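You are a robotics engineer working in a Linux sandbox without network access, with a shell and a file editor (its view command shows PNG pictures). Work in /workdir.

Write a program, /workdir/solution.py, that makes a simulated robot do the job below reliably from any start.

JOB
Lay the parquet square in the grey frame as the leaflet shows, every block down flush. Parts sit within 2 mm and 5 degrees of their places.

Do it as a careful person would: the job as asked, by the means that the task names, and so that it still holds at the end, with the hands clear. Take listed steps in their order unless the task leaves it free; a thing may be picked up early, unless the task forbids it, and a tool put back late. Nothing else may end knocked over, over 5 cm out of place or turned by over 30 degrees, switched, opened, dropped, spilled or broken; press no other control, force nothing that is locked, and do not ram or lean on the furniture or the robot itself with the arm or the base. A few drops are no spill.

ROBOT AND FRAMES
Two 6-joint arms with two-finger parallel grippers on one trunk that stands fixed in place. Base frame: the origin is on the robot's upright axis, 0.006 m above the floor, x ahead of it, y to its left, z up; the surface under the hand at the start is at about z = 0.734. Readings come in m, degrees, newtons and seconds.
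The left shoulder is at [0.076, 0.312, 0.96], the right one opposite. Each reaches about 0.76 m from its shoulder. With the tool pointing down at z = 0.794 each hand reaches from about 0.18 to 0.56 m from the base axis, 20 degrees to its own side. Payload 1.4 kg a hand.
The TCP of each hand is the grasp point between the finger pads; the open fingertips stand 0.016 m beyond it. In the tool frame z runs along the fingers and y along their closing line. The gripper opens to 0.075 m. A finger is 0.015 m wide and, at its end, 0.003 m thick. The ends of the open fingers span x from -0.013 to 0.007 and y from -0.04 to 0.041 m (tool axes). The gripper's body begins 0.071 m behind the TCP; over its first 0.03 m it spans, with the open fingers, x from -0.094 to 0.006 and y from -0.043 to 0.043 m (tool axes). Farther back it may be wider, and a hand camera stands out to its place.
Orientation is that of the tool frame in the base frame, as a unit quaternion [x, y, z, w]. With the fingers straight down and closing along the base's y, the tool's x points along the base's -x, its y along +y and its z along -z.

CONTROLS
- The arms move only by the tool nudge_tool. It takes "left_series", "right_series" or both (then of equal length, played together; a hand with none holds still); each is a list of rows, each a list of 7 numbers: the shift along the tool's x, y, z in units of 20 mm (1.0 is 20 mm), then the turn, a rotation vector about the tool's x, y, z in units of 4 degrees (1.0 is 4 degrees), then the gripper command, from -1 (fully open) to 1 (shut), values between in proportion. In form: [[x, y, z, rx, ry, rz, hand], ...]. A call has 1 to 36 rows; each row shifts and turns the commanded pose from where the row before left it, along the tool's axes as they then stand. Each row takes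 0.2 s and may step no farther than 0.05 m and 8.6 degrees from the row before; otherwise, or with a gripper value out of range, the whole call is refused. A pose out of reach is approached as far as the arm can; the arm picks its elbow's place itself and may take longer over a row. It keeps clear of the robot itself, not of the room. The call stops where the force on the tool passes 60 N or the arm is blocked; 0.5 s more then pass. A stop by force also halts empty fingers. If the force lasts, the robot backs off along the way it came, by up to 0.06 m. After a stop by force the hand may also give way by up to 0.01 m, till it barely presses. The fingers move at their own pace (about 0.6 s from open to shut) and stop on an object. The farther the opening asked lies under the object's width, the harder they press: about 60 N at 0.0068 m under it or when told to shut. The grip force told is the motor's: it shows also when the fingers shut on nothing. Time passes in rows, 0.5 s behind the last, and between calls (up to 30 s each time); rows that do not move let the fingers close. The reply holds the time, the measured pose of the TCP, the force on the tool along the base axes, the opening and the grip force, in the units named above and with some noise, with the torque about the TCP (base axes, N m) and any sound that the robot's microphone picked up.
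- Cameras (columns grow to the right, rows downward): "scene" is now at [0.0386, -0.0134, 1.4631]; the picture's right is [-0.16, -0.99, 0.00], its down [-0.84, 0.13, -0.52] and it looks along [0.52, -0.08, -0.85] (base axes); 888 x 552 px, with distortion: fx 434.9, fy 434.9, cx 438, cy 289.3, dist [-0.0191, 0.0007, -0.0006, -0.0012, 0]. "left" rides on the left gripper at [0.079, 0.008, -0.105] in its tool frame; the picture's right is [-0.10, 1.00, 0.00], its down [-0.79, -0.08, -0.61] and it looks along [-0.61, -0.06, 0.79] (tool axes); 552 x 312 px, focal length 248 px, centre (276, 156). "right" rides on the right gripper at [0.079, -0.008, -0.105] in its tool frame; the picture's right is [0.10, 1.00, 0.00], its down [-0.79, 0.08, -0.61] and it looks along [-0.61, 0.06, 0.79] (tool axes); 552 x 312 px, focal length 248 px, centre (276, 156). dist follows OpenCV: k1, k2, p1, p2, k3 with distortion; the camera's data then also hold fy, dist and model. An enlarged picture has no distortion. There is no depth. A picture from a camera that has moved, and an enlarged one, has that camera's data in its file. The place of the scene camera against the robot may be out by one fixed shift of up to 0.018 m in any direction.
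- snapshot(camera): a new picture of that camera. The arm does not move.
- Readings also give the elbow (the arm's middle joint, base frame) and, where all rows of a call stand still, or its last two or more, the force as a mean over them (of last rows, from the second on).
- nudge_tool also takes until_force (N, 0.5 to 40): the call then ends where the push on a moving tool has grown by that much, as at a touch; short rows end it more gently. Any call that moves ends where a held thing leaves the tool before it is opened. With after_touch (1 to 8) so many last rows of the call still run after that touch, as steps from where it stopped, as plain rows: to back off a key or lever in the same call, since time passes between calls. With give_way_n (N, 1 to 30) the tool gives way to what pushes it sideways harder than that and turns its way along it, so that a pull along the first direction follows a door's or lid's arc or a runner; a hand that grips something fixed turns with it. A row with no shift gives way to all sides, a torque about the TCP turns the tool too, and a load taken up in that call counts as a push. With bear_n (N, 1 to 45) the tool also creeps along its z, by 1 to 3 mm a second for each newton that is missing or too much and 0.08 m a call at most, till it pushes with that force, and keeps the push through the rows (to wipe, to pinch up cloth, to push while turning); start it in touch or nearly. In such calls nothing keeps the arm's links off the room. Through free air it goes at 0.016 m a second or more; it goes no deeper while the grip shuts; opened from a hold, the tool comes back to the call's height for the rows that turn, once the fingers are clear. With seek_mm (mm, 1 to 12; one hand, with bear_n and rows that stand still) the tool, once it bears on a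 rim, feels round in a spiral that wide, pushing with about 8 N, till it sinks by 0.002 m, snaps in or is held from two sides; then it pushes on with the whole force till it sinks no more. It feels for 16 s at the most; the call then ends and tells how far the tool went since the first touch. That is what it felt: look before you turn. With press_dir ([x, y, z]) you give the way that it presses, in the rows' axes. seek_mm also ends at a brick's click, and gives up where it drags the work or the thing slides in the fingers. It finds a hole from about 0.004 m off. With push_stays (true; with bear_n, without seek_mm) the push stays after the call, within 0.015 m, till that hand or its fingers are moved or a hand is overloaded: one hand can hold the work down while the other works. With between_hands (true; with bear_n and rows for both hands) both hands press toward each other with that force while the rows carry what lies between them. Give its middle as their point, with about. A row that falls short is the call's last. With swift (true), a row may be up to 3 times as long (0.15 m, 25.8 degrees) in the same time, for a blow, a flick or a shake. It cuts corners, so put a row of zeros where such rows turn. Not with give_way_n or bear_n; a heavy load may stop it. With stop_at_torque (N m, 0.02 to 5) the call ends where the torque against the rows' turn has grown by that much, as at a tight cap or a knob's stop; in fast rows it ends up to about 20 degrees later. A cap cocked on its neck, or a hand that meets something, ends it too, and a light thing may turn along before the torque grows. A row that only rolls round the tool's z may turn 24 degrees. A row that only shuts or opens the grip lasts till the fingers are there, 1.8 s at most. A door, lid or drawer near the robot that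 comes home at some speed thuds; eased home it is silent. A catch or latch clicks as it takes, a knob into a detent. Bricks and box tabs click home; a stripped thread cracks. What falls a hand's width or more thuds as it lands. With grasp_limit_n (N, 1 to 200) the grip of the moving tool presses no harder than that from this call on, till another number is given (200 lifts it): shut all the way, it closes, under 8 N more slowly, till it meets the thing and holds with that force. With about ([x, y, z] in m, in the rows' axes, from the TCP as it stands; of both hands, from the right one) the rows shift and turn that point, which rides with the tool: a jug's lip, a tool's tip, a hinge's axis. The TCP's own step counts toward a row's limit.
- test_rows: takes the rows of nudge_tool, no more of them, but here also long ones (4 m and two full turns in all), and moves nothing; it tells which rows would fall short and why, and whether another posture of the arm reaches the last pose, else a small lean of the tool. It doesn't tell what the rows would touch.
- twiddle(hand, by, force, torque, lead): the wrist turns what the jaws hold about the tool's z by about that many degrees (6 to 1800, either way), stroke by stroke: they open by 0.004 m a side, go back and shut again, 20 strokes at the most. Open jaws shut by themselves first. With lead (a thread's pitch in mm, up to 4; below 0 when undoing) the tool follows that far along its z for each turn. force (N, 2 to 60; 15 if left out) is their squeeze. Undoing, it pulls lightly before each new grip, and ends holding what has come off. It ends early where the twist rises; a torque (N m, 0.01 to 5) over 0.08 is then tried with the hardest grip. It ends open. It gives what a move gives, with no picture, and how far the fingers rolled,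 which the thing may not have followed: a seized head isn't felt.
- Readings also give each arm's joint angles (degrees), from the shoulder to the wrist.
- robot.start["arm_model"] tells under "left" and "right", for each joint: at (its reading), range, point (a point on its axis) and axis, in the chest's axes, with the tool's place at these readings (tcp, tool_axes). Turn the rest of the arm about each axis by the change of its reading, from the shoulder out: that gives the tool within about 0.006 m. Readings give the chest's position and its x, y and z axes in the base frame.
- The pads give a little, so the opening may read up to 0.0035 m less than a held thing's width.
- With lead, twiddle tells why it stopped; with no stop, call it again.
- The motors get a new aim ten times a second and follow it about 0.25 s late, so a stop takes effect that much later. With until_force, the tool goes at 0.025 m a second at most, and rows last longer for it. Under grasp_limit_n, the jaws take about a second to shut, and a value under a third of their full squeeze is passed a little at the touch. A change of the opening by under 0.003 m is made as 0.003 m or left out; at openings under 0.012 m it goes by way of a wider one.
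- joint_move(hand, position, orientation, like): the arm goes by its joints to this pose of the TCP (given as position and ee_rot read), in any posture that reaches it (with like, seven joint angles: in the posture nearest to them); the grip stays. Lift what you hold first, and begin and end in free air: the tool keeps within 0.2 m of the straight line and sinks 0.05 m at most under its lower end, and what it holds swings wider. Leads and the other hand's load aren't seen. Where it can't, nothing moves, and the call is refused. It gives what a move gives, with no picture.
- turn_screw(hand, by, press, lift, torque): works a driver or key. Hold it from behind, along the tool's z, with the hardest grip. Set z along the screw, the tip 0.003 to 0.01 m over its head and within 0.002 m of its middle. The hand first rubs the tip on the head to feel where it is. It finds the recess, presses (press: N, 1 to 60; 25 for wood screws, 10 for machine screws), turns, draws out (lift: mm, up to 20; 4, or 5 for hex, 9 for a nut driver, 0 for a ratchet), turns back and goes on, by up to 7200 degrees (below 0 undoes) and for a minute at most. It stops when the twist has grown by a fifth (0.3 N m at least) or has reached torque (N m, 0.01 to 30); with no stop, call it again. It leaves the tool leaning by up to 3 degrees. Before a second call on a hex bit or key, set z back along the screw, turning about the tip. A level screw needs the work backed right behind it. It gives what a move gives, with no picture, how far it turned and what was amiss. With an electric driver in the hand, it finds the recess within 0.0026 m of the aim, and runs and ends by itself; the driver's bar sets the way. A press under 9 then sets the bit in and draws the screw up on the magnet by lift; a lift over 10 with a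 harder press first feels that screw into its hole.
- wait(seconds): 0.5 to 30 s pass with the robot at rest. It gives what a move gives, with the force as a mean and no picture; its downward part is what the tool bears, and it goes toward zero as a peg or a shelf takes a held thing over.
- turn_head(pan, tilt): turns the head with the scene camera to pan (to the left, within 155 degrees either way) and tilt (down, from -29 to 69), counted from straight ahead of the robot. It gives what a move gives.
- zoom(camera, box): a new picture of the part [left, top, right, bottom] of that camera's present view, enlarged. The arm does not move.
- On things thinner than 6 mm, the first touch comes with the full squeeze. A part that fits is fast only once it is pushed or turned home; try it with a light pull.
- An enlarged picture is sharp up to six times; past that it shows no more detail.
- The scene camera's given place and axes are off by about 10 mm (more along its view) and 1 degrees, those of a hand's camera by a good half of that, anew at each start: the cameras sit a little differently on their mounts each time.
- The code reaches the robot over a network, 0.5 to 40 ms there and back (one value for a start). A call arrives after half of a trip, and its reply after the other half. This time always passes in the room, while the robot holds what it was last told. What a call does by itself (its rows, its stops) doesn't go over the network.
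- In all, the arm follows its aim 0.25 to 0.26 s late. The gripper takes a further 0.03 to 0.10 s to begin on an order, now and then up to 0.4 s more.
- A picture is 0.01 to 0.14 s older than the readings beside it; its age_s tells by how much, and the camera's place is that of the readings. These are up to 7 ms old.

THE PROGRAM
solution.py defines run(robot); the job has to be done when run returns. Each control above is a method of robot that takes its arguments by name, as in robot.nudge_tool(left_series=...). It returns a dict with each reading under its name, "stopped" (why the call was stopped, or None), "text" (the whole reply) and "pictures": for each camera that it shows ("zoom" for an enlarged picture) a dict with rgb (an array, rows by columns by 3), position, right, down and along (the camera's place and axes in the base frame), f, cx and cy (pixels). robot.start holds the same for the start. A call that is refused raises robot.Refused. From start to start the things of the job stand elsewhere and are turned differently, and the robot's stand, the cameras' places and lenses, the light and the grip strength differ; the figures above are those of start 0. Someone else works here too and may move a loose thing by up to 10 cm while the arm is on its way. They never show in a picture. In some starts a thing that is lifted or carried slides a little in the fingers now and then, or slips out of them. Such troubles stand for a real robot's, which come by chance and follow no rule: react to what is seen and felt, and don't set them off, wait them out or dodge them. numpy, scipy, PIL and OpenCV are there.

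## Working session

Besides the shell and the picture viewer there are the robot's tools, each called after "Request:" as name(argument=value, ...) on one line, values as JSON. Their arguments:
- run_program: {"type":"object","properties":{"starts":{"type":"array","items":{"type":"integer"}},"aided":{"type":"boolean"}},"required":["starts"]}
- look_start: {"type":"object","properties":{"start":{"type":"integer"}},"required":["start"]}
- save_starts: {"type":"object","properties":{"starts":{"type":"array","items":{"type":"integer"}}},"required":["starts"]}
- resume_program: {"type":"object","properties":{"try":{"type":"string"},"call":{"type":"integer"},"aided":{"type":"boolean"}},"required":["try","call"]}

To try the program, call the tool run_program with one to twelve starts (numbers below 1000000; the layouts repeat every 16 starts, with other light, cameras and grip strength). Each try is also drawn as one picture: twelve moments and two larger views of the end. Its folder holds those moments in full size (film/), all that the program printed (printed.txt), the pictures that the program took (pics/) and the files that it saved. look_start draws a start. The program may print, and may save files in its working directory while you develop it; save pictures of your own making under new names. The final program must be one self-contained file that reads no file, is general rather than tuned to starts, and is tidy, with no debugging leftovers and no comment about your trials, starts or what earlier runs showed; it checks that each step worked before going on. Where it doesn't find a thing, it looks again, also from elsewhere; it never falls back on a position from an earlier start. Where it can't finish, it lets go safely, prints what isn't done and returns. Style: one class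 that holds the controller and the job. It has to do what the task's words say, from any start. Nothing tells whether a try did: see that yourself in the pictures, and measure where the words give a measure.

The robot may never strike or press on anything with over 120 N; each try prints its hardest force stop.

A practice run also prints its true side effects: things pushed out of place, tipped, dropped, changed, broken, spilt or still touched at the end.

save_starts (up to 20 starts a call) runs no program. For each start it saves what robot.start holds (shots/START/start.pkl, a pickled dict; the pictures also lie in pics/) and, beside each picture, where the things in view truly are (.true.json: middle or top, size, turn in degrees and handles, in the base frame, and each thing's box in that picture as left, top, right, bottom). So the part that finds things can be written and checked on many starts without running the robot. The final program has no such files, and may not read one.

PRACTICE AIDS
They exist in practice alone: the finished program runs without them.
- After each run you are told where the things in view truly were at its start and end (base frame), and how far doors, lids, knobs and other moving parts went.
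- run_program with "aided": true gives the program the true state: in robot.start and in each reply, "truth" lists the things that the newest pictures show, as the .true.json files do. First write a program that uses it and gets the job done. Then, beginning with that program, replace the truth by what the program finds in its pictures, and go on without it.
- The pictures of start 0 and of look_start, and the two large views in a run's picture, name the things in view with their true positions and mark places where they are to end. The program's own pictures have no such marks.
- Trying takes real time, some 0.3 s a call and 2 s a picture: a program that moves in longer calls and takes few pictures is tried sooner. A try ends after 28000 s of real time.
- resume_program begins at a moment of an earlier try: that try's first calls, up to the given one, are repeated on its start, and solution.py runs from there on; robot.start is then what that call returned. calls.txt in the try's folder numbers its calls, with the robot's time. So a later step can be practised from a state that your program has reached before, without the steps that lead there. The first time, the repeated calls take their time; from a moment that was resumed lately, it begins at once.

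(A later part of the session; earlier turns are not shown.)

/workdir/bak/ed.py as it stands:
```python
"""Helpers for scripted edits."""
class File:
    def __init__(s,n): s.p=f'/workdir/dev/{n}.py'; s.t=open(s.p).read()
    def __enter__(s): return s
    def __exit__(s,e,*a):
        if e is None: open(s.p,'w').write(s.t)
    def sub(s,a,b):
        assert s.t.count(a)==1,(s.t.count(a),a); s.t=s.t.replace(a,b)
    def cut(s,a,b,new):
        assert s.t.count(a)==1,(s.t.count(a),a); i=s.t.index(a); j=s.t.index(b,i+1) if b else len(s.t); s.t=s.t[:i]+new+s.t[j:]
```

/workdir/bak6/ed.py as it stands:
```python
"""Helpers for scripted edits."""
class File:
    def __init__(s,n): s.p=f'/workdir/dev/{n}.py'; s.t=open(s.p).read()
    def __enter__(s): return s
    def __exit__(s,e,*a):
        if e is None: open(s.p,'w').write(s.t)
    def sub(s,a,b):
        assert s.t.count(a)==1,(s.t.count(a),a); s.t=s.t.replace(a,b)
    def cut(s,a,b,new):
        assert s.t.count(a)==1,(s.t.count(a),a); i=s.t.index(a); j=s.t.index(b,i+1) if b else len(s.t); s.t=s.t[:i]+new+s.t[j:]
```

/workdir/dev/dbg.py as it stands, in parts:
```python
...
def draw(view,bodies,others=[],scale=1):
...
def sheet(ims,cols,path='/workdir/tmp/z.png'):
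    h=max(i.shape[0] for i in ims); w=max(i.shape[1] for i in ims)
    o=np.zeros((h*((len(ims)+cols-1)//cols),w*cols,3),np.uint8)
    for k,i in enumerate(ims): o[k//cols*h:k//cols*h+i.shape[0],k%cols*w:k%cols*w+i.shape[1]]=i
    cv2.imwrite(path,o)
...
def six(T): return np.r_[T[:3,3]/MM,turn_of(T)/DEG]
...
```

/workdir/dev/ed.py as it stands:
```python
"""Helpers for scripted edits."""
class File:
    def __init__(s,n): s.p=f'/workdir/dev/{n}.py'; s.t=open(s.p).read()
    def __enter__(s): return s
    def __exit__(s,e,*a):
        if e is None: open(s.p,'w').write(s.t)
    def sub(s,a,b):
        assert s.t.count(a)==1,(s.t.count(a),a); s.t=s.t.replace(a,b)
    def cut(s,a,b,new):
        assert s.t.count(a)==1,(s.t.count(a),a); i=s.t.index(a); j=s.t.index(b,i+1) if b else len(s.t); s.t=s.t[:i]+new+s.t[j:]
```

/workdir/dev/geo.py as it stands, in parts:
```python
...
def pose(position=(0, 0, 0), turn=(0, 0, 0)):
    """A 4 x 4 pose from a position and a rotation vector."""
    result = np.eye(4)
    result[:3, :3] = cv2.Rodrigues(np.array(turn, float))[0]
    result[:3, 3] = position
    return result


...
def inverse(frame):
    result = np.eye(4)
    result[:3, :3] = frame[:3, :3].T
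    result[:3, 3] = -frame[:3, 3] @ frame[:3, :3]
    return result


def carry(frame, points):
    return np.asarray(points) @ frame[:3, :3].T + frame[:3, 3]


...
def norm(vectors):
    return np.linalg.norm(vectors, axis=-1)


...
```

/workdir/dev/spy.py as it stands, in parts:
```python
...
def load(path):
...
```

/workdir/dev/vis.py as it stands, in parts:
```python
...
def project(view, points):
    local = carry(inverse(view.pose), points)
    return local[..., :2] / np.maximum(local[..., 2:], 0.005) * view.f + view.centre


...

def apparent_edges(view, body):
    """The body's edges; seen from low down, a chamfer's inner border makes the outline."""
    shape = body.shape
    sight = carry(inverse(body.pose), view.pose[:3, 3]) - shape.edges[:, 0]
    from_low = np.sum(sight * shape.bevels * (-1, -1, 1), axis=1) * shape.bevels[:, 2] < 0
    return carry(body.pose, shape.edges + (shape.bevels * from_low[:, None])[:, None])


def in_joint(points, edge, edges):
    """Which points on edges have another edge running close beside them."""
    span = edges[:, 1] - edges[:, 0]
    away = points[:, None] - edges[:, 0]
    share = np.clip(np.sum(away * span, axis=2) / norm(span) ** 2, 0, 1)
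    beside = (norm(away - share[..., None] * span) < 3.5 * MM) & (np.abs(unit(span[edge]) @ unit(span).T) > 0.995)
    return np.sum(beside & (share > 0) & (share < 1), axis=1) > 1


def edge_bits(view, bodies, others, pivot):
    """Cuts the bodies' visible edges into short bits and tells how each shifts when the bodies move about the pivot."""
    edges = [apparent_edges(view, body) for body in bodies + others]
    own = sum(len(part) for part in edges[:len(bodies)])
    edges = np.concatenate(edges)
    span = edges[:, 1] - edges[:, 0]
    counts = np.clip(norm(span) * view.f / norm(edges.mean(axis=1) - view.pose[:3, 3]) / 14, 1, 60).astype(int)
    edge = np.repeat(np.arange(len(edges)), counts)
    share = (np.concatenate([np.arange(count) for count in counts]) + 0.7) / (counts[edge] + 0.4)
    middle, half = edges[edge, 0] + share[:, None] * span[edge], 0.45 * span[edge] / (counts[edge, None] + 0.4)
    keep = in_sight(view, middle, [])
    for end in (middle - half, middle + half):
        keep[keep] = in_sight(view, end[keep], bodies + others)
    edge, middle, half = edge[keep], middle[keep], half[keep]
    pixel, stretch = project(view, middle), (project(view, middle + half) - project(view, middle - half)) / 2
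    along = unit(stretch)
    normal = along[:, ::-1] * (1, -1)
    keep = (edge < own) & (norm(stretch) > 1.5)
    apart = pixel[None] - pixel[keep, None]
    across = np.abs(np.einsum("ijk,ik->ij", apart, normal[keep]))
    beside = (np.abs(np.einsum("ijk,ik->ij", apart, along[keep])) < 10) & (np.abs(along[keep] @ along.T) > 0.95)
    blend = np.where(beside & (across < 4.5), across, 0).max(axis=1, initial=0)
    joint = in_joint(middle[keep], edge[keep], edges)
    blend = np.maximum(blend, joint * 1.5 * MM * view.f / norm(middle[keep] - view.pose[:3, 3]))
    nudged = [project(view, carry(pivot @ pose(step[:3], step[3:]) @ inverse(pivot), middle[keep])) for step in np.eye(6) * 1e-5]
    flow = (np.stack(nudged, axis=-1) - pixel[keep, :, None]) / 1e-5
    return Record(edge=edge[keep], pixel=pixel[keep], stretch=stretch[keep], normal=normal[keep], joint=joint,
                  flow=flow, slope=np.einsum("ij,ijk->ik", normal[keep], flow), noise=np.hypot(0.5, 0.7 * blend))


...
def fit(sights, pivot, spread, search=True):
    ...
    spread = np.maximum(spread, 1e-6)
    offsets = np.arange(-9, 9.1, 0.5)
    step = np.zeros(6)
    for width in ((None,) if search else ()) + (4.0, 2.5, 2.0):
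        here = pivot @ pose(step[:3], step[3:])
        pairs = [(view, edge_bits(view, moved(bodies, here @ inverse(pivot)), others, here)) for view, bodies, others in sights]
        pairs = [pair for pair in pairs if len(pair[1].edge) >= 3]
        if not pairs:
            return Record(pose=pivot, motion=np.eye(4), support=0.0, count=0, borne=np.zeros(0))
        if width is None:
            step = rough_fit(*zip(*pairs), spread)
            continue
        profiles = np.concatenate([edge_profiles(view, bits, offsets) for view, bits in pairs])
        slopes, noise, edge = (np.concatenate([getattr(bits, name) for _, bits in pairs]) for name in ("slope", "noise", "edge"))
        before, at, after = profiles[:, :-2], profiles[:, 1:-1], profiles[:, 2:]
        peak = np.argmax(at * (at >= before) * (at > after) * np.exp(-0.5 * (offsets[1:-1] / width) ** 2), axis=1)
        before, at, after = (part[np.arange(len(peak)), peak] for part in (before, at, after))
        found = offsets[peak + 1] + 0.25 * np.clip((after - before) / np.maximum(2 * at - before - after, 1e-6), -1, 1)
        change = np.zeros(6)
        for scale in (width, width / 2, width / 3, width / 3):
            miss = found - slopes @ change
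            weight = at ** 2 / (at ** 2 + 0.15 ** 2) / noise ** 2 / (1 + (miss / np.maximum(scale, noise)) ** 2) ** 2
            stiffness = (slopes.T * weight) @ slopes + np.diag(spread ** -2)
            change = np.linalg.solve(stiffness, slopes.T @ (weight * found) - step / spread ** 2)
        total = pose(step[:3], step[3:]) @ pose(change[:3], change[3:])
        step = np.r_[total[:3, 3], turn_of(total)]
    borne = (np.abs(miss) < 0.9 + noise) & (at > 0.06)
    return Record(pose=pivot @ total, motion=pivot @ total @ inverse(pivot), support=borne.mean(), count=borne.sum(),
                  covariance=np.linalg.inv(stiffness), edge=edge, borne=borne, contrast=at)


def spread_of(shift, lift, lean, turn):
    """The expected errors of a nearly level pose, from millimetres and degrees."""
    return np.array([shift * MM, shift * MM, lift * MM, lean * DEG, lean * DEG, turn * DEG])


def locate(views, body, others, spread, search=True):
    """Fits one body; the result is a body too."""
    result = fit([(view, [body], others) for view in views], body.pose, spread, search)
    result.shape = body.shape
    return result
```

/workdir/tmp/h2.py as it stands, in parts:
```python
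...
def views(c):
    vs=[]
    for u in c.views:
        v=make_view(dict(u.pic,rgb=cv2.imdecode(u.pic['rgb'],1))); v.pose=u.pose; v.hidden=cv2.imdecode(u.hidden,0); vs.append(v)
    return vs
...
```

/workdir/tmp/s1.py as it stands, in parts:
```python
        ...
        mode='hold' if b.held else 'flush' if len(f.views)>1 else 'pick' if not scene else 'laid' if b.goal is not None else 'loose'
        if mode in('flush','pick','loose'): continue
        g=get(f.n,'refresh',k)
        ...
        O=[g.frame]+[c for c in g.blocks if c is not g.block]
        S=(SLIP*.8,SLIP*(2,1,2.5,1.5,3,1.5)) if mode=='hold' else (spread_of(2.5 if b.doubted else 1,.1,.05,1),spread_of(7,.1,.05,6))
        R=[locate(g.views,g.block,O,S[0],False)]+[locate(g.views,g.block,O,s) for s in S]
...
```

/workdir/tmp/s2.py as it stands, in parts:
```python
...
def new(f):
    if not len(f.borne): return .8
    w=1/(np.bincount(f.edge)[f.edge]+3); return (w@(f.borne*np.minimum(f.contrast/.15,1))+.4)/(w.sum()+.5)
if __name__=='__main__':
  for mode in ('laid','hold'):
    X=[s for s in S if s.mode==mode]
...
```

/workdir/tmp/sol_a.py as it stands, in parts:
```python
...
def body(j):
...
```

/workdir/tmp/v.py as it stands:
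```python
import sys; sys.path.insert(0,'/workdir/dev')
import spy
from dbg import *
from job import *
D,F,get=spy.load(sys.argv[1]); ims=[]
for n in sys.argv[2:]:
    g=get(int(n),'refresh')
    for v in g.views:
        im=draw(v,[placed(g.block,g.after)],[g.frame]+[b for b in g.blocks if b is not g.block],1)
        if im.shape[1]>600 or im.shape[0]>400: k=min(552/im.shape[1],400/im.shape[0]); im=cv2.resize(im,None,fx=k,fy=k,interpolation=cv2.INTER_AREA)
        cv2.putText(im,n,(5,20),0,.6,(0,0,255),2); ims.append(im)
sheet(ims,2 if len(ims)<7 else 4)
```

```bash
cd /workdir && python3 dev/brief.py runs/023_start27 | cut -c1-230 | sed -n 14,42p; python3 dev/brief.py runs/023_start17 | cut -c1-230 | grep -v pick | sed -n 2,50p; python3 tmp/v.py runs/023_start27 294 302
```

```text
165 lay r c1 (-0.7 3. 21.2) (0.5 -0.7 24.5) (0.1 -0. 3.6) | => o[0.4 -0.8 0. 0.1]
181 poke r oak@-94,0 c2 [-0. 0. -0.]  => o[0.5 0.3 0. 0.]
189 pick l walnut@-36,220 c0 [-24,0,33,0] L0.70 NO:walnut0.34
192 ->   => trace walnut<-36.0 220.4 7.1 y-84.5 t0.0> add_block walnut <18.4 246.0 7.2 y96.2 t0.0>
201 pick l walnut@18,246 c0 [-41,0,33,0] 
206 lay l c10 short0.108 (19.3 -23.7 24.6) (19.7 -24.9 22.7) (19.3 -25.9 13.6) | => w[19.6 -26.1 0. 0.1]
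221 poke r walnut@-40,10 c2 [ 0.11 -0. -0. ]  => w[0.3 1.1 0. 0.]
229 pick l walnut@-3,446 c0 [-7,0,33,0] 
234 lay l c2 (-0.6 -1.6 26.7) (0. 1.2 23.7) (1.2 0.6 12.1) | => w[0.9 -1.2 0. -0.]
249 poke r walnut@-9,65 c2 [ 0. 0. -0.]  => w[1.4 0.7 -0. 0.]
257 relay  | => 
274 pick r walnut@-191,-76 c0 [19,180,12,0] 
279 lay r c1 (-1.9 0.6 30.) (-0.9 0.2 23.2) (0.2 0.8 11.5) | => w0.75/0.81[-0.2 -3.7 -0. -3.5]
294 poke r walnut@10,-63 c2 [-0. -0.01 -0. ]  => w0.70/0.69[-2.2 1.7 0. -0.1]
302 pick l walnut@1,362 c0 [24,180,33,0] 
307 lay l c2 (1.8 -0.3 27.2) (-2.1 1.5 24.6) (-0. 0.4 10.8) | => w[-0.4 -1.4 0. -0.3] w0.80/0.80[-2.2 1.6 0. 0.2]
323 poke r walnut@-65,-10 c2 [-0. 0. -0.]  => w[-0.3 0.6 -0. -0.] w0.80/0.80[-2.1 1.6 0. 0.2]
331 relay  | => o[1. 0.3 -0.1 -0.] w0.76/0.76[-2.1 1.6 0. 0.1]
348 pick r maple@-191,-6 c0 [8,0,-23,0] 
353 lay r c2 (-1. -0.2 28.2) (1.5 1.7 22.7) (0.9 -1.6 10.2) | => m[0.9 -4.2 0. 0.2] w0.76/0.76[-2.1 1.6 0. 0.1]
369 poke r maple@34,-20 c2 [ 0. -0. 0.]  => m[0.7 1.4 0. 0.] w0.80/0.84[-2. 1.6 0. 0.2]
377 pick l maple@-36,557 c0 [-29,0,33,0] 
382 lay l c4 (-1.2 1.3 28.2) (1.3 -0.4 21.3) (1.1 -0.2 10.8) | => m[0.3 0.4 -0. 0.1] w[-0.1 2.4 0. 0.1]
398 pick l maple@-143,325 c0 [29,180,33,0] 
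403 lay l c3 (-0.7 0. 30.) (1.3 -0.8 24.) (-0.3 0.5 10.) | => m[-1. -1.2 0. 0.9] m[1. 0.4 0. 0.]
419 poke r maple@-37,18 c2 [-0. -0. -0.]  => m[-0.8 0.9 -0. -0.] w[1.4 0. -0. -0.1] w0.84/0.84[-1.2 1.5 -0. 0.2]
427 relay  | => 
444 pick r maple@-181,-2 c0 [2,180,12,0] 
449 lay r c0 (-0. -1.2 27.7) (1. 1.5 21.9) (-0.7 0.8 14.1) (0.9 2.7 21.7) (-1.9 1.4 17.1) (1.2 0.8 24.2) (-3.2 0.1 9.7) | => m[-1.1 0.8 0. 0.1] m[0.2 0.8 -0. 0.1]
44 sweep  
48 lay r c5 short0.036 (1.9 -37.4 24.3) (-1.6 -35.4 24.3) (0.5 -35.2 1.1) | => o[0.5 -34.7 0. 0.3]
63 poke r oak@60,-0 c2 [ 0.04 -0. 0. ]  => o[0. 0.8 0. -0.]
76 lay r c0 (-1.7 -1.2 24.7) (-0. 0.4 23.9) (-1. -0.3 1.7) | => o[-0.4 -0.3 -0. -0.2]
97 lay r c5 (1.8 0.3 26.3) (-0.2 -0.5 24.4) (-0.1 0.4 1.) | => o[-0.6 -2.5 0. 1.]
112 poke r oak@-92,-1 c2 [-0. 0. -0.]  => o[0.4 0.2 0. 0.]
124 lay r c5 (-0.8 0.8 26.) (0.3 1. 23.1) (0.4 -1.3 2.5) | => o[-1. -0.9 0. -0.]
138 relay  | => 
155 poke r oak@1,-94 c2 [-0. -0. 0.]  => o[-0.1 0.6 0. -0.]
168 lay r c0 (-0.3 0.6 29.3) (0.1 -0.2 24.) (1.2 0.1 11.6) | => w0.77/0.71[1.2 -1.6 -0. 0.9]
184 poke r walnut@65,8 c2 [ 0. -0. -0.]  => NO:walnut0.60/0.60 o0.72/0.71[0.1 0.8 0.1 -0.] trace walnut<67.5 8.3 19.0 y-89.1 t0.0> add_block walnut <67.9 7.9 19.1 y89.9 t0.0>
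204 poke r walnut@68,8 c3 [ 0. 0. -0.]  => w0.76/0.74[-0.9 1.6 0. -0.7]
217 lay l c5 (-1.2 -1.4 22.1) (-2.2 -1.1 24.7) (2.3 1.7 17.8) (0.8 0.9 23.4) (1.7 1. 17.3) (0.5 -0.6 22.8) (6.3 -3.7 17.6) (0.1 -0.2 25.7) (1.5 -4.2 10.1) | => w[1.2 -4.1 0. 1.3] w0.76/0.79[-0.7 1.8 0. -0.8]
251 poke r walnut@-8,62 c2 [0. 0.01 0. ]  => w[1.3 0.7 -0. 0.1] w0.73/0.73[-0.7 1.7 0. -0.8]
266 relay   => w0.59/0.79[-24.2 -1.6 0. 0.3] w0.77/0.74[-0.7 1.8 0. -0.8]
275 relay  | => w0.73/0.82[-0.7 1.5 0. -0.6]
297 lay r c0 (-2.1 -0.6 27.8) (-1.2 0.7 22.9) (-1.2 0.6 9.4) | => w[0.8 0.3 -0. 0.4] w0.73/0.73[-0.5 1.7 0. -0.7]
311 relay  | => w0.82/0.80[-0.5 1.7 0. -0.7]
333 lay r c0 (-0.2 1. 26.5) (-0.9 -0. 23.7) (-0.5 0.7 15.7) | => w[0.3 0. -0. -0.3] w0.78/0.80[-0.2 0.9 0. -1.]
353 lay r c0 (-1.7 -1.8 25.5) (0.7 1.1 25.1) (0.8 0.4 10.2) | => m[0.1 -5.4 0. -0.4]
369 poke r maple@19,33 c2 [ 0. 0.01 -0. ]  => m[0.1 1.1 -0. -0.1]
382 lay r c0 (0.6 -1.1 24.7) (0.8 -0.2 24.5) (0.1 0.6 13.3) | => m[-1.8 0.4 -0. 0.] w[1.4 0.3 -0. -0.3]
397 poke r maple@-38,17 c2 [ 0. 0. -0.]  => m[1.2 0.4 -0. -0.]
405 relay  | => 
426 lay r c0 (-1. -0.8 27.6) (1.5 1.2 22.9) (0.2 -0.5 13.8) | => m[-0.5 -1.4 0. 0.3] w[0.2 1.4 -0. -0.7]
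441 poke r maple@-18,-37 c2 [-0. -0. -0.]  => m[-0.2 1.3 -0. 0.] w[0.1 1.8 -0. 0.5]
449 relay  | => 
471 lay r c0 (0.3 -0.8 26.3) (0.9 1.3 22.9) (-0.6 0.6 12.2) | => m[-0.1 0.8 0. 0.5] w[0.1 0.5 -0. 0.] w[-0.6 2.1 0. -0.1]
486 relay  L0.00 | => 
507 lay r c0 (0.6 -0.4 26.3) (-0.3 0.4 23.) (-0.7 0.6 12.4) | => c[-0.2 -0.2 -0. -0.] w[0.1 1.5 -0. 0.4]
522 check_flush  m0.3 c0.9 o0.7 m0.2 m0.6 o0.6 m-0.1 o0.2 w-0.8 o-0.1 w-0.4 w0.2 w-0.5
real 950 s, robot 812 s 
final c(-0.5 -0.1) m(0.5 1.1) m(0.4 1.0) m(1.1 0.6) m(-0.1 1.1) o(0.5 0.9) o(0.1 0.8) o(-0.2 0.9) o(0.9 0.1) w(1.7 -0.1) w(0.2 0.6) w(-0.5 2.2) w(0.5 -0.9) 
```

View /workdir/tmp/z.png

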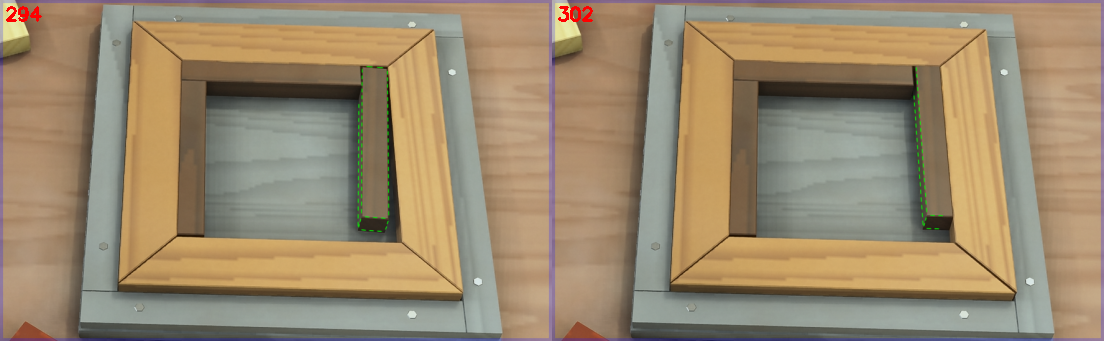

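```bash
cd /workdir/dev && python3 - <<'E'
from ed import File
with File('vis') as f:
    f.sub("[(0, 0, 1, top[0, 2]), (0, 0, -1, -foot[0, 2])]","[(0, 0, 1, high - 1.6 * abs(chamfer)), (0, 0, -1, -foot[0, 2])]")
E
cd .. && cat > tmp/q4.py <<'E'
import sys; sys.path.insert(0,'/workdir/dev'); sys.path.insert(0,'/workdir/tmp')
import spy
from s2 import *
ims=[]
for run,n,k in (('023_start27',302,0),('023_start17',184,0),('023_start17',192,0),('023_start17',212,0),('023_start19',202,0),('023_start20',208,0)):
    D,F,get=spy.load('runs/'+run); g=get(n,'refresh',k)
    O=[g.frame]+[b for b in g.blocks if b is not g.block]
    for s,se in ((spread_of(2.5,.1,.05,1),False),(spread_of(2.5,.1,.05,1),True),(spread_of(7,.1,.05,6),True)):
        f=locate(g.views,g.block,O,s,se); print(run,n,six(inverse(g.block.goal)@f.pose).round(1),'%.2f %.2f'%(f.support,new(f)),{int(e):(int(f.borne[f.edge==e].sum()),int((f.edge==e).sum()),round(float(f.contrast[f.edge==e].mean()),2)) for e in np.unique(f.edge)})
    c=project(g.views[0],f.pose[:3,3]).astype(int); im=draw(g.views[0],[f],O,2); x,y=np.maximum(2*c-(330,280),0); ims.append(im[y:y+560,x:x+660])
sheet(ims,3)
E
python3 tmp/q4.py
```

```text
023_start27 302 [-1.1  3.5  0.   0.   0.  -2.4] 0.42 0.57 {0: (9, 21, 0.18), 1: (2, 2, 0.15), 2: (5, 21, 0.23), 3: (2, 3, 0.74), 6: (7, 20, 0.44), 7: (3, 3, 0.88), 11: (2, 2, 0.76)}
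023_start27 302 [-2.1  1.6  0.  -0.  -0.  -0.1] 0.87 0.77 {0: (21, 21, 0.12), 1: (2, 2, 0.12), 2: (20, 21, 0.47), 3: (3, 3, 0.78), 6: (13, 18, 0.22), 7: (0, 3, 0.91), 11: (2, 2, 0.75)}
023_start27 302 [-2.2  1.6 -0.  -0.   0.   0.2] 0.86 0.78 {0: (21, 21, 0.17), 1: (2, 2, 0.12), 2: (21, 21, 0.47), 3: (3, 3, 0.78), 6: (10, 18, 0.23), 7: (0, 2, 0.94), 11: (2, 2, 0.74)}
023_start17 184 [ 1.2 -1.1 -0.  -0.  -0.   0.4] 0.80 0.81 {0: (19, 19, 0.29), 1: (2, 2, 0.29), 2: (13, 19, 0.83), 3: (2, 2, 1.39), 6: (13, 19, 0.64), 9: (1, 1, 0.28), 10: (0, 1, 1.36), 11: (2, 2, 0.95)}
023_start17 184 [ 1.2 -1.6 -0.  -0.  -0.   0.9] 0.77 0.79 {0: (19, 19, 0.29), 1: (2, 2, 0.29), 2: (5, 19, 0.83), 3: (2, 2, 1.4), 6: (19, 19, 0.64), 9: (1, 1, 0.28), 10: (0, 1, 1.4), 11: (2, 2, 0.98)}
023_start17 184 [ 1.2 -1.6  0.  -0.   0.   1. ] 0.71 0.76 {0: (19, 19, 0.29), 1: (2, 2, 0.29), 2: (1, 19, 0.83), 3: (2, 2, 1.4), 6: (19, 19, 0.64), 9: (1, 1, 0.28), 10: (0, 1, 1.42), 11: (2, 2, 0.98)}
023_start17 192 [ 1.6  1.1 -0.  -0.   0.   0. ] 0.72 0.80 {0: (19, 19, 0.23), 1: (2, 2, 0.29), 2: (0, 19, 0.85), 3: (2, 2, 1.38), 5: (2, 2, 0.17), 6: (19, 19, 0.64), 10: (2, 2, 1.59), 11: (2, 2, 0.88)}
023_start17 192 [ 1.6  1.1  0.  -0.   0.   0. ] 0.72 0.79 {0: (19, 19, 0.23), 1: (2, 2, 0.29), 2: (0, 19, 0.85), 3: (2, 2, 1.38), 5: (2, 2, 0.12), 6: (19, 19, 0.64), 10: (2, 2, 1.59), 11: (2, 2, 0.88)}
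023_start17 192 [ 1.6  1.1 -0.  -0.  -0.   0. ] 0.72 0.80 {0: (19, 19, 0.23), 1: (2, 2, 0.29), 2: (0, 19, 0.85), 3: (2, 2, 1.38), 5: (2, 2, 0.17), 6: (19, 19, 0.63), 10: (2, 2, 1.58), 11: (2, 2, 0.89)}
023_start17 212 [-0.9  1.5 -0.  -0.   0.  -0.6] 0.82 0.85 {0: (19, 19, 0.22), 1: (2, 2, 0.27), 2: (11, 19, 0.85), 3: (2, 2, 1.31), 6: (15, 18, 0.64), 11: (2, 2, 0.91)}
023_start17 212 [-0.9  1.6 -0.  -0.   0.  -0.7] 0.79 0.83 {0: (19, 19, 0.22), 1: (2, 2, 0.27), 2: (11, 19, 0.85), 3: (2, 2, 1.31), 6: (13, 18, 0.64), 11: (2, 2, 0.91)}
023_start17 212 [-0.9  1.6 -0.  -0.   0.  -0.7] 0.81 0.84 {0: (19, 19, 0.22), 1: (2, 2, 0.27), 2: (12, 19, 0.85), 3: (2, 2, 1.31), 6: (13, 18, 0.64), 11: (2, 2, 0.91)}
023_start19 202 [ 0.2 -0.8 -0.  -0.  -0.  -0.1] 0.62 0.67 {0: (21, 21, 0.19), 1: (2, 2, 0.2), 2: (3, 20, 0.03), 3: (2, 2, 0.29)}
023_start19 202 [ 0.1 -7.8  0.   0.   0.   2.3] 0.79 0.85 {0: (10, 21, 1.08), 1: (2, 2, 0.29), 2: (20, 20, 0.77), 3: (2, 2, 0.28), 4: (9, 10, 1.4), 9: (2, 2, 0.47)}
023_start19 202 [ 0.1 -7.7 -0.   0.   0.   2.6] 0.81 0.87 {0: (10, 21, 1.08), 1: (2, 2, 0.29), 2: (20, 20, 0.77), 3: (2, 2, 0.29), 4: (10, 10, 1.4), 9: (2, 2, 0.48)}
023_start20 208 [  0.  -82.7   0.    0.    0.   -1.5] 0.40 0.48 {0: (5, 21, 0.21), 1: (2, 2, 0.26), 2: (8, 21, 0.36), 3: (1, 2, 0.61), 6: (10, 20, 0.27), 10: (2, 2, 1.59), 11: (0, 2, 0.02)}
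023_start20 208 [ -0.1 -78.    0.   -0.   -0.    3.4] 0.76 0.85 {0: (20, 20, 0.66), 1: (2, 2, 0.27), 2: (4, 21, 0.59), 3: (2, 2, 0.68), 5: (2, 2, 0.25), 6: (20, 20, 0.83), 9: (1, 1, 0.7), 10: (2, 2, 1.58), 11: (2, 2, 1.16)}
023_start20 208 [ -0.1 -78.   -0.   -0.    0.    3.4] 0.76 0.85 {0: (20, 20, 0.66), 1: (2, 2, 0.27), 2: (4, 21, 0.59), 3: (2, 2, 0.68), 5: (2, 2, 0.25), 6: (20, 20, 0.83), 9: (1, 1, 0.7), 10: (2, 2, 1.58), 11: (2, 2, 1.16)}
```

View /workdir/tmp/z.png

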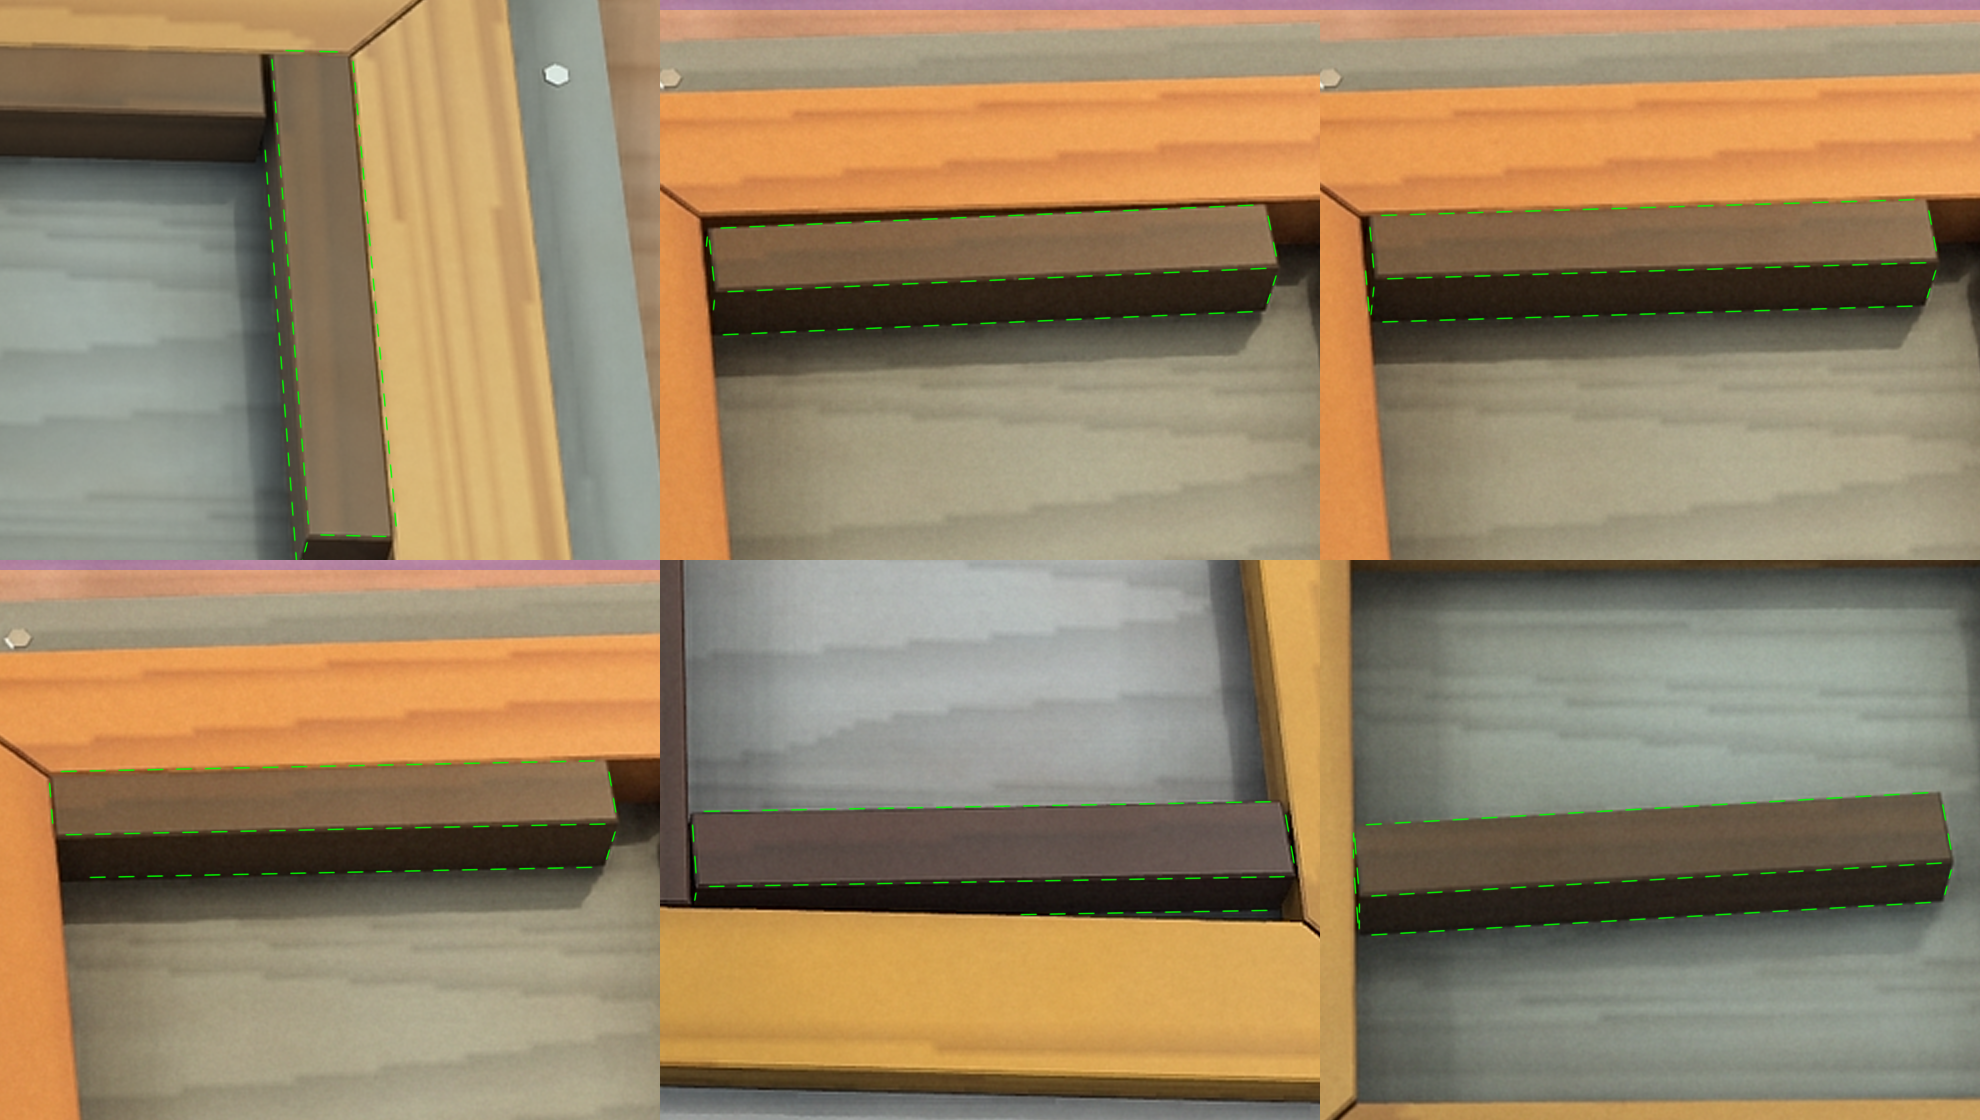

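```bash
cd /workdir/dev && python3 - <<'E'
from ed import File
with File('vis') as f:
    f.cut("def apparent_edges","def in_joint",'''def apparent_edges(view, body):
    """The ends of the body's edges, and the steps across their chamfers; seen from low down, a chamfer's inner border makes the outline."""
    shape = body.shape
    sight = carry(inverse(body.pose), view.pose[:3, 3]) - shape.edges[:, 0]
    from_low = np.sum(sight * shape.bevels * (-1, -1, 1), axis=1) * shape.bevels[:, 2] < 0
    unseen, seen = ((shape.bevels * which[:, None])[:, None] @ body.pose[:3, :3].T for which in (from_low, ~from_low))
    return np.concatenate([carry(body.pose, shape.edges) + unseen, seen], axis=1)


''')
    f.sub("""joint=joint,
                  flow=flow, slope=np.einsum("ij,ijk->ik", normal[keep], flow), noise=np.hypot(0.5, 0.7 * blend))""",
"""joint=joint, flow=flow,
                  slope=np.einsum("ij,ijk->ik", normal[keep], flow), noise=np.hypot(0.5, 0.7 * blend), chamfer=chamfer[keep])""")
    f.sub("    keep = (edge < own) & (norm(stretch) > 1.5)\n","    chamfer = np.sum(normal * (project(view, middle + edges[edge, 2]) - pixel), axis=1)\n    keep = (edge < own) & (norm(stretch) > 1.5)\n")
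    f.sub("""        slopes, noise, edge = (np.concatenate([getattr(bits, name) for _, bits in pairs]) for name in ("slope", "noise", "edge"))""",
"""        slopes, noise, edge, chamfer = (np.concatenate([getattr(bits, name) for _, bits in pairs])
                                        for name in ("slope", "noise", "edge", "chamfer"))""")
    f.sub("    borne = (np.abs(miss) < 0.9 + noise) & (at > 0.06)\n","    borne = (np.minimum(np.abs(miss), np.abs(miss - 0.5 * chamfer)) < 0.9 + noise) & (at > 0.06)\n")
    f.sub("return Record(pose=pivot, motion=np.eye(4), support=0.0, count=0, borne=np.zeros(0))","return Record(pose=pivot, motion=np.eye(4), support=0.0, count=0, edge=np.zeros(0, int), borne=np.zeros(0), contrast=np.zeros(0))")
    f.sub("def spread_of(",'''def merit(found):
    """How well the pictures bear out a fitted block, its short edges counting about as much as the long; 0.8 if none is in sight."""
    weight = 1 / (np.bincount(found.edge)[found.edge] + 3)
    return (weight @ (found.borne * np.minimum(found.contrast / 0.15, 1)) + 0.4) / (weight.sum() + 0.5)


def spread_of(''')
E
cd .. && sed -i "s/        if mode in('flush','pick','loose'): continue/        if mode in('flush',): continue/; s/if mode=='hold' else (spread_of(2.5/if mode=='hold' else (spread_of(2,.3,.1,1.5),)*2 if mode=='pick' else (spread_of(2.5/" tmp/s1.py && sed -i "s/for mode in ('laid','hold')/for mode in ('laid','hold','pick','loose')/" tmp/s2.py && (python3 tmp/s1.py 0 & python3 tmp/s1.py 1; wait) && python3 tmp/s2.py none
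```

```text
1878
2212
laid oak 1508 old [0.78 0.97 0.98 0.99 0.99] new [0.74 0.92 0.96 0.97 0.97]
laid walnut 960 old [0.69 0.92 0.96 0.99 0.99] new [0.64 0.86 0.89 0.93 0.96]
laid maple 378 old [0.92 0.96 0.98 0.98 0.98] new [0.9  0.93 0.95 0.97 0.97]
laid cherry 24 old [0.97 0.97 0.97 0.97 0.98] new [0.93 0.94 0.94 0.96 0.97]
hold oak 301 old [0.83 0.91 0.95 0.98 0.99] new [0.82 0.86 0.91 0.95 0.97]
hold walnut 279 old [0.8  0.85 0.92 0.96 0.98] new [0.8  0.83 0.87 0.93 0.96]
hold maple 206 old [0.84 0.87 0.92 0.97 0.98] new [0.81 0.86 0.9  0.94 0.97]
hold cherry 55 old [0.73 0.77 0.83 0.97 0.98] new [0.69 0.75 0.8  0.94 0.96]
pick oak 89 old [0.92 0.96 0.97 0.97 0.97] new [0.92 0.94 0.95 0.95 0.96]
pick walnut 95 old [0.34 0.56 0.77 0.96 0.97] new [0.26 0.45 0.72 0.95 0.96]
pick maple 69 old [0.29 0.7  0.95 0.96 0.96] new [0.28 0.68 0.92 0.95 0.96]
pick cherry 19 old [0.32 0.43 0.87 0.95 0.95] new [0.29 0.41 0.88 0.96 0.96]
loose oak 20 old [0.99 0.99 0.99 0.99 1.  ] new [0.95 0.95 0.97 0.98 0.98]
loose walnut 27 old [0.13 0.18 0.35 0.85 0.99] new [0.17 0.19 0.3  0.75 0.93]
loose maple 46 old [0.87 0.88 0.92 0.99 0.99] new [0.88 0.88 0.89 0.94 0.96]
loose cherry 14 old [0.98 0.98 0.99 0.99 0.99] new [0.97 0.97 0.97 0.99 0.99]
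```

```bash
cd /workdir && cat > tmp/s3.py <<'E'
from s2 import *
for s in S:
    if s.run=='023_start20' and s.n>590: continue
    m=[merit(f) for f in s.fits]
    if max(m[0],m[1]-.02,m[2]-.08)<(.8 if s.mode=='hold' else .84): print(s.mode,s.run,s.n,s.k,s.kind,s.doubted,np.round(m,2),'sup %.2f'%s.fits[1].support,len(s.fits[1].borne))
E
cd tmp && python3 s3.py | sort
```

```text
hold 023_start16 479 0 cherry False [0.72 0.72 0.81] sup 0.79 19
hold 023_start16 482 0 cherry False [0.8  0.79 0.54] sup 0.83 12
hold 023_start17 495 0 cherry False [0.48 0.46 0.69] sup 0.41 32
hold 023_start25 188 0 walnut False [0.66 0.66 0.86] sup 0.71 14
laid 021_start7 343 2 walnut False [0.82 0.82 0.82] sup 0.91 35
laid 023_start17 192 3 oak False [0.81 0.81 0.81] sup 0.78 81
laid 023_start19 265 0 walnut True [0.54 0.65 0.78] sup 0.85 53
laid 023_start27 331 5 walnut False [0.84 0.84 0.86] sup 0.89 55
laid 023_start27 348 6 walnut False [0.84 0.84 0.86] sup 0.89 55
laid 023_start27 377 5 walnut False [0.82 0.81 0.85] sup 0.90 49
laid 023_start31 359 6 walnut False [0.84 0.84 0.84] sup 1.00 38
laid 023_start31 380 7 walnut False [0.84 0.83 0.91] sup 1.00 38
laid 023_start31 388 7 walnut False [0.84 0.84 0.85] sup 1.00 38
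laid 023_start31 408 8 walnut False [0.84 0.84 0.87] sup 1.00 38
laid 023_start31 429 9 walnut False [0.84 0.84 0.91] sup 1.00 38
loose 021_start4 278 0 walnut True [0.6  0.59 0.62] sup 0.64 100
loose 021_start4 288 0 walnut True [0.8  0.75 0.75] sup 0.81 101
loose 021_start4 295 0 walnut True [0.8  0.75 0.75] sup 0.81 101
loose 023_start16 235 0 walnut True [0.14 0.45 0.42] sup 0.39 117
loose 023_start17 275 0 walnut True [0.41 0.41 0.59] sup 0.66 90
loose 023_start19 272 0 walnut True [0.75 0.75 0.75] sup 0.88 68
loose 023_start19 279 0 walnut True [0.75 0.75 0.75] sup 0.90 68
loose 023_start19 286 0 walnut True [0.73 0.73 0.73] sup 0.85 68
loose 023_start20 162 0 walnut True [0.21 0.24 0.24] sup 0.30 70
loose 023_start20 399 0 walnut True [0.09 0.15 0.17] sup 0.02 43
pick 023_start17 262 0 walnut False [0.47 0.47 0.47] sup 0.53 15
pick 023_start20 353 0 walnut False [0.51 0.51 0.51] sup 0.55 20
pick 023_start20 393 0 walnut False [0.72 0.72 0.72] sup 0.79 14
pick 023_start24 383 0 maple False [0.28 0.28 0.28] sup 0.12 8
pick 023_start25 236 0 walnut False [0.76 0.76 0.76] sup 0.78 18
pick 023_start25 239 0 walnut False [0.7 0.7 0.7] sup 0.72 18
pick 023_start25 242 0 walnut False [0.82 0.82 0.82] sup 0.89 18
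pick 023_start25 245 0 walnut False [0.71 0.71 0.71] sup 0.74 19
pick 023_start25 248 0 walnut False [0.83 0.83 0.83] sup 0.89 19
pick 023_start27 192 0 walnut True [0.19 0.26 0.26] sup 0.27 15
```

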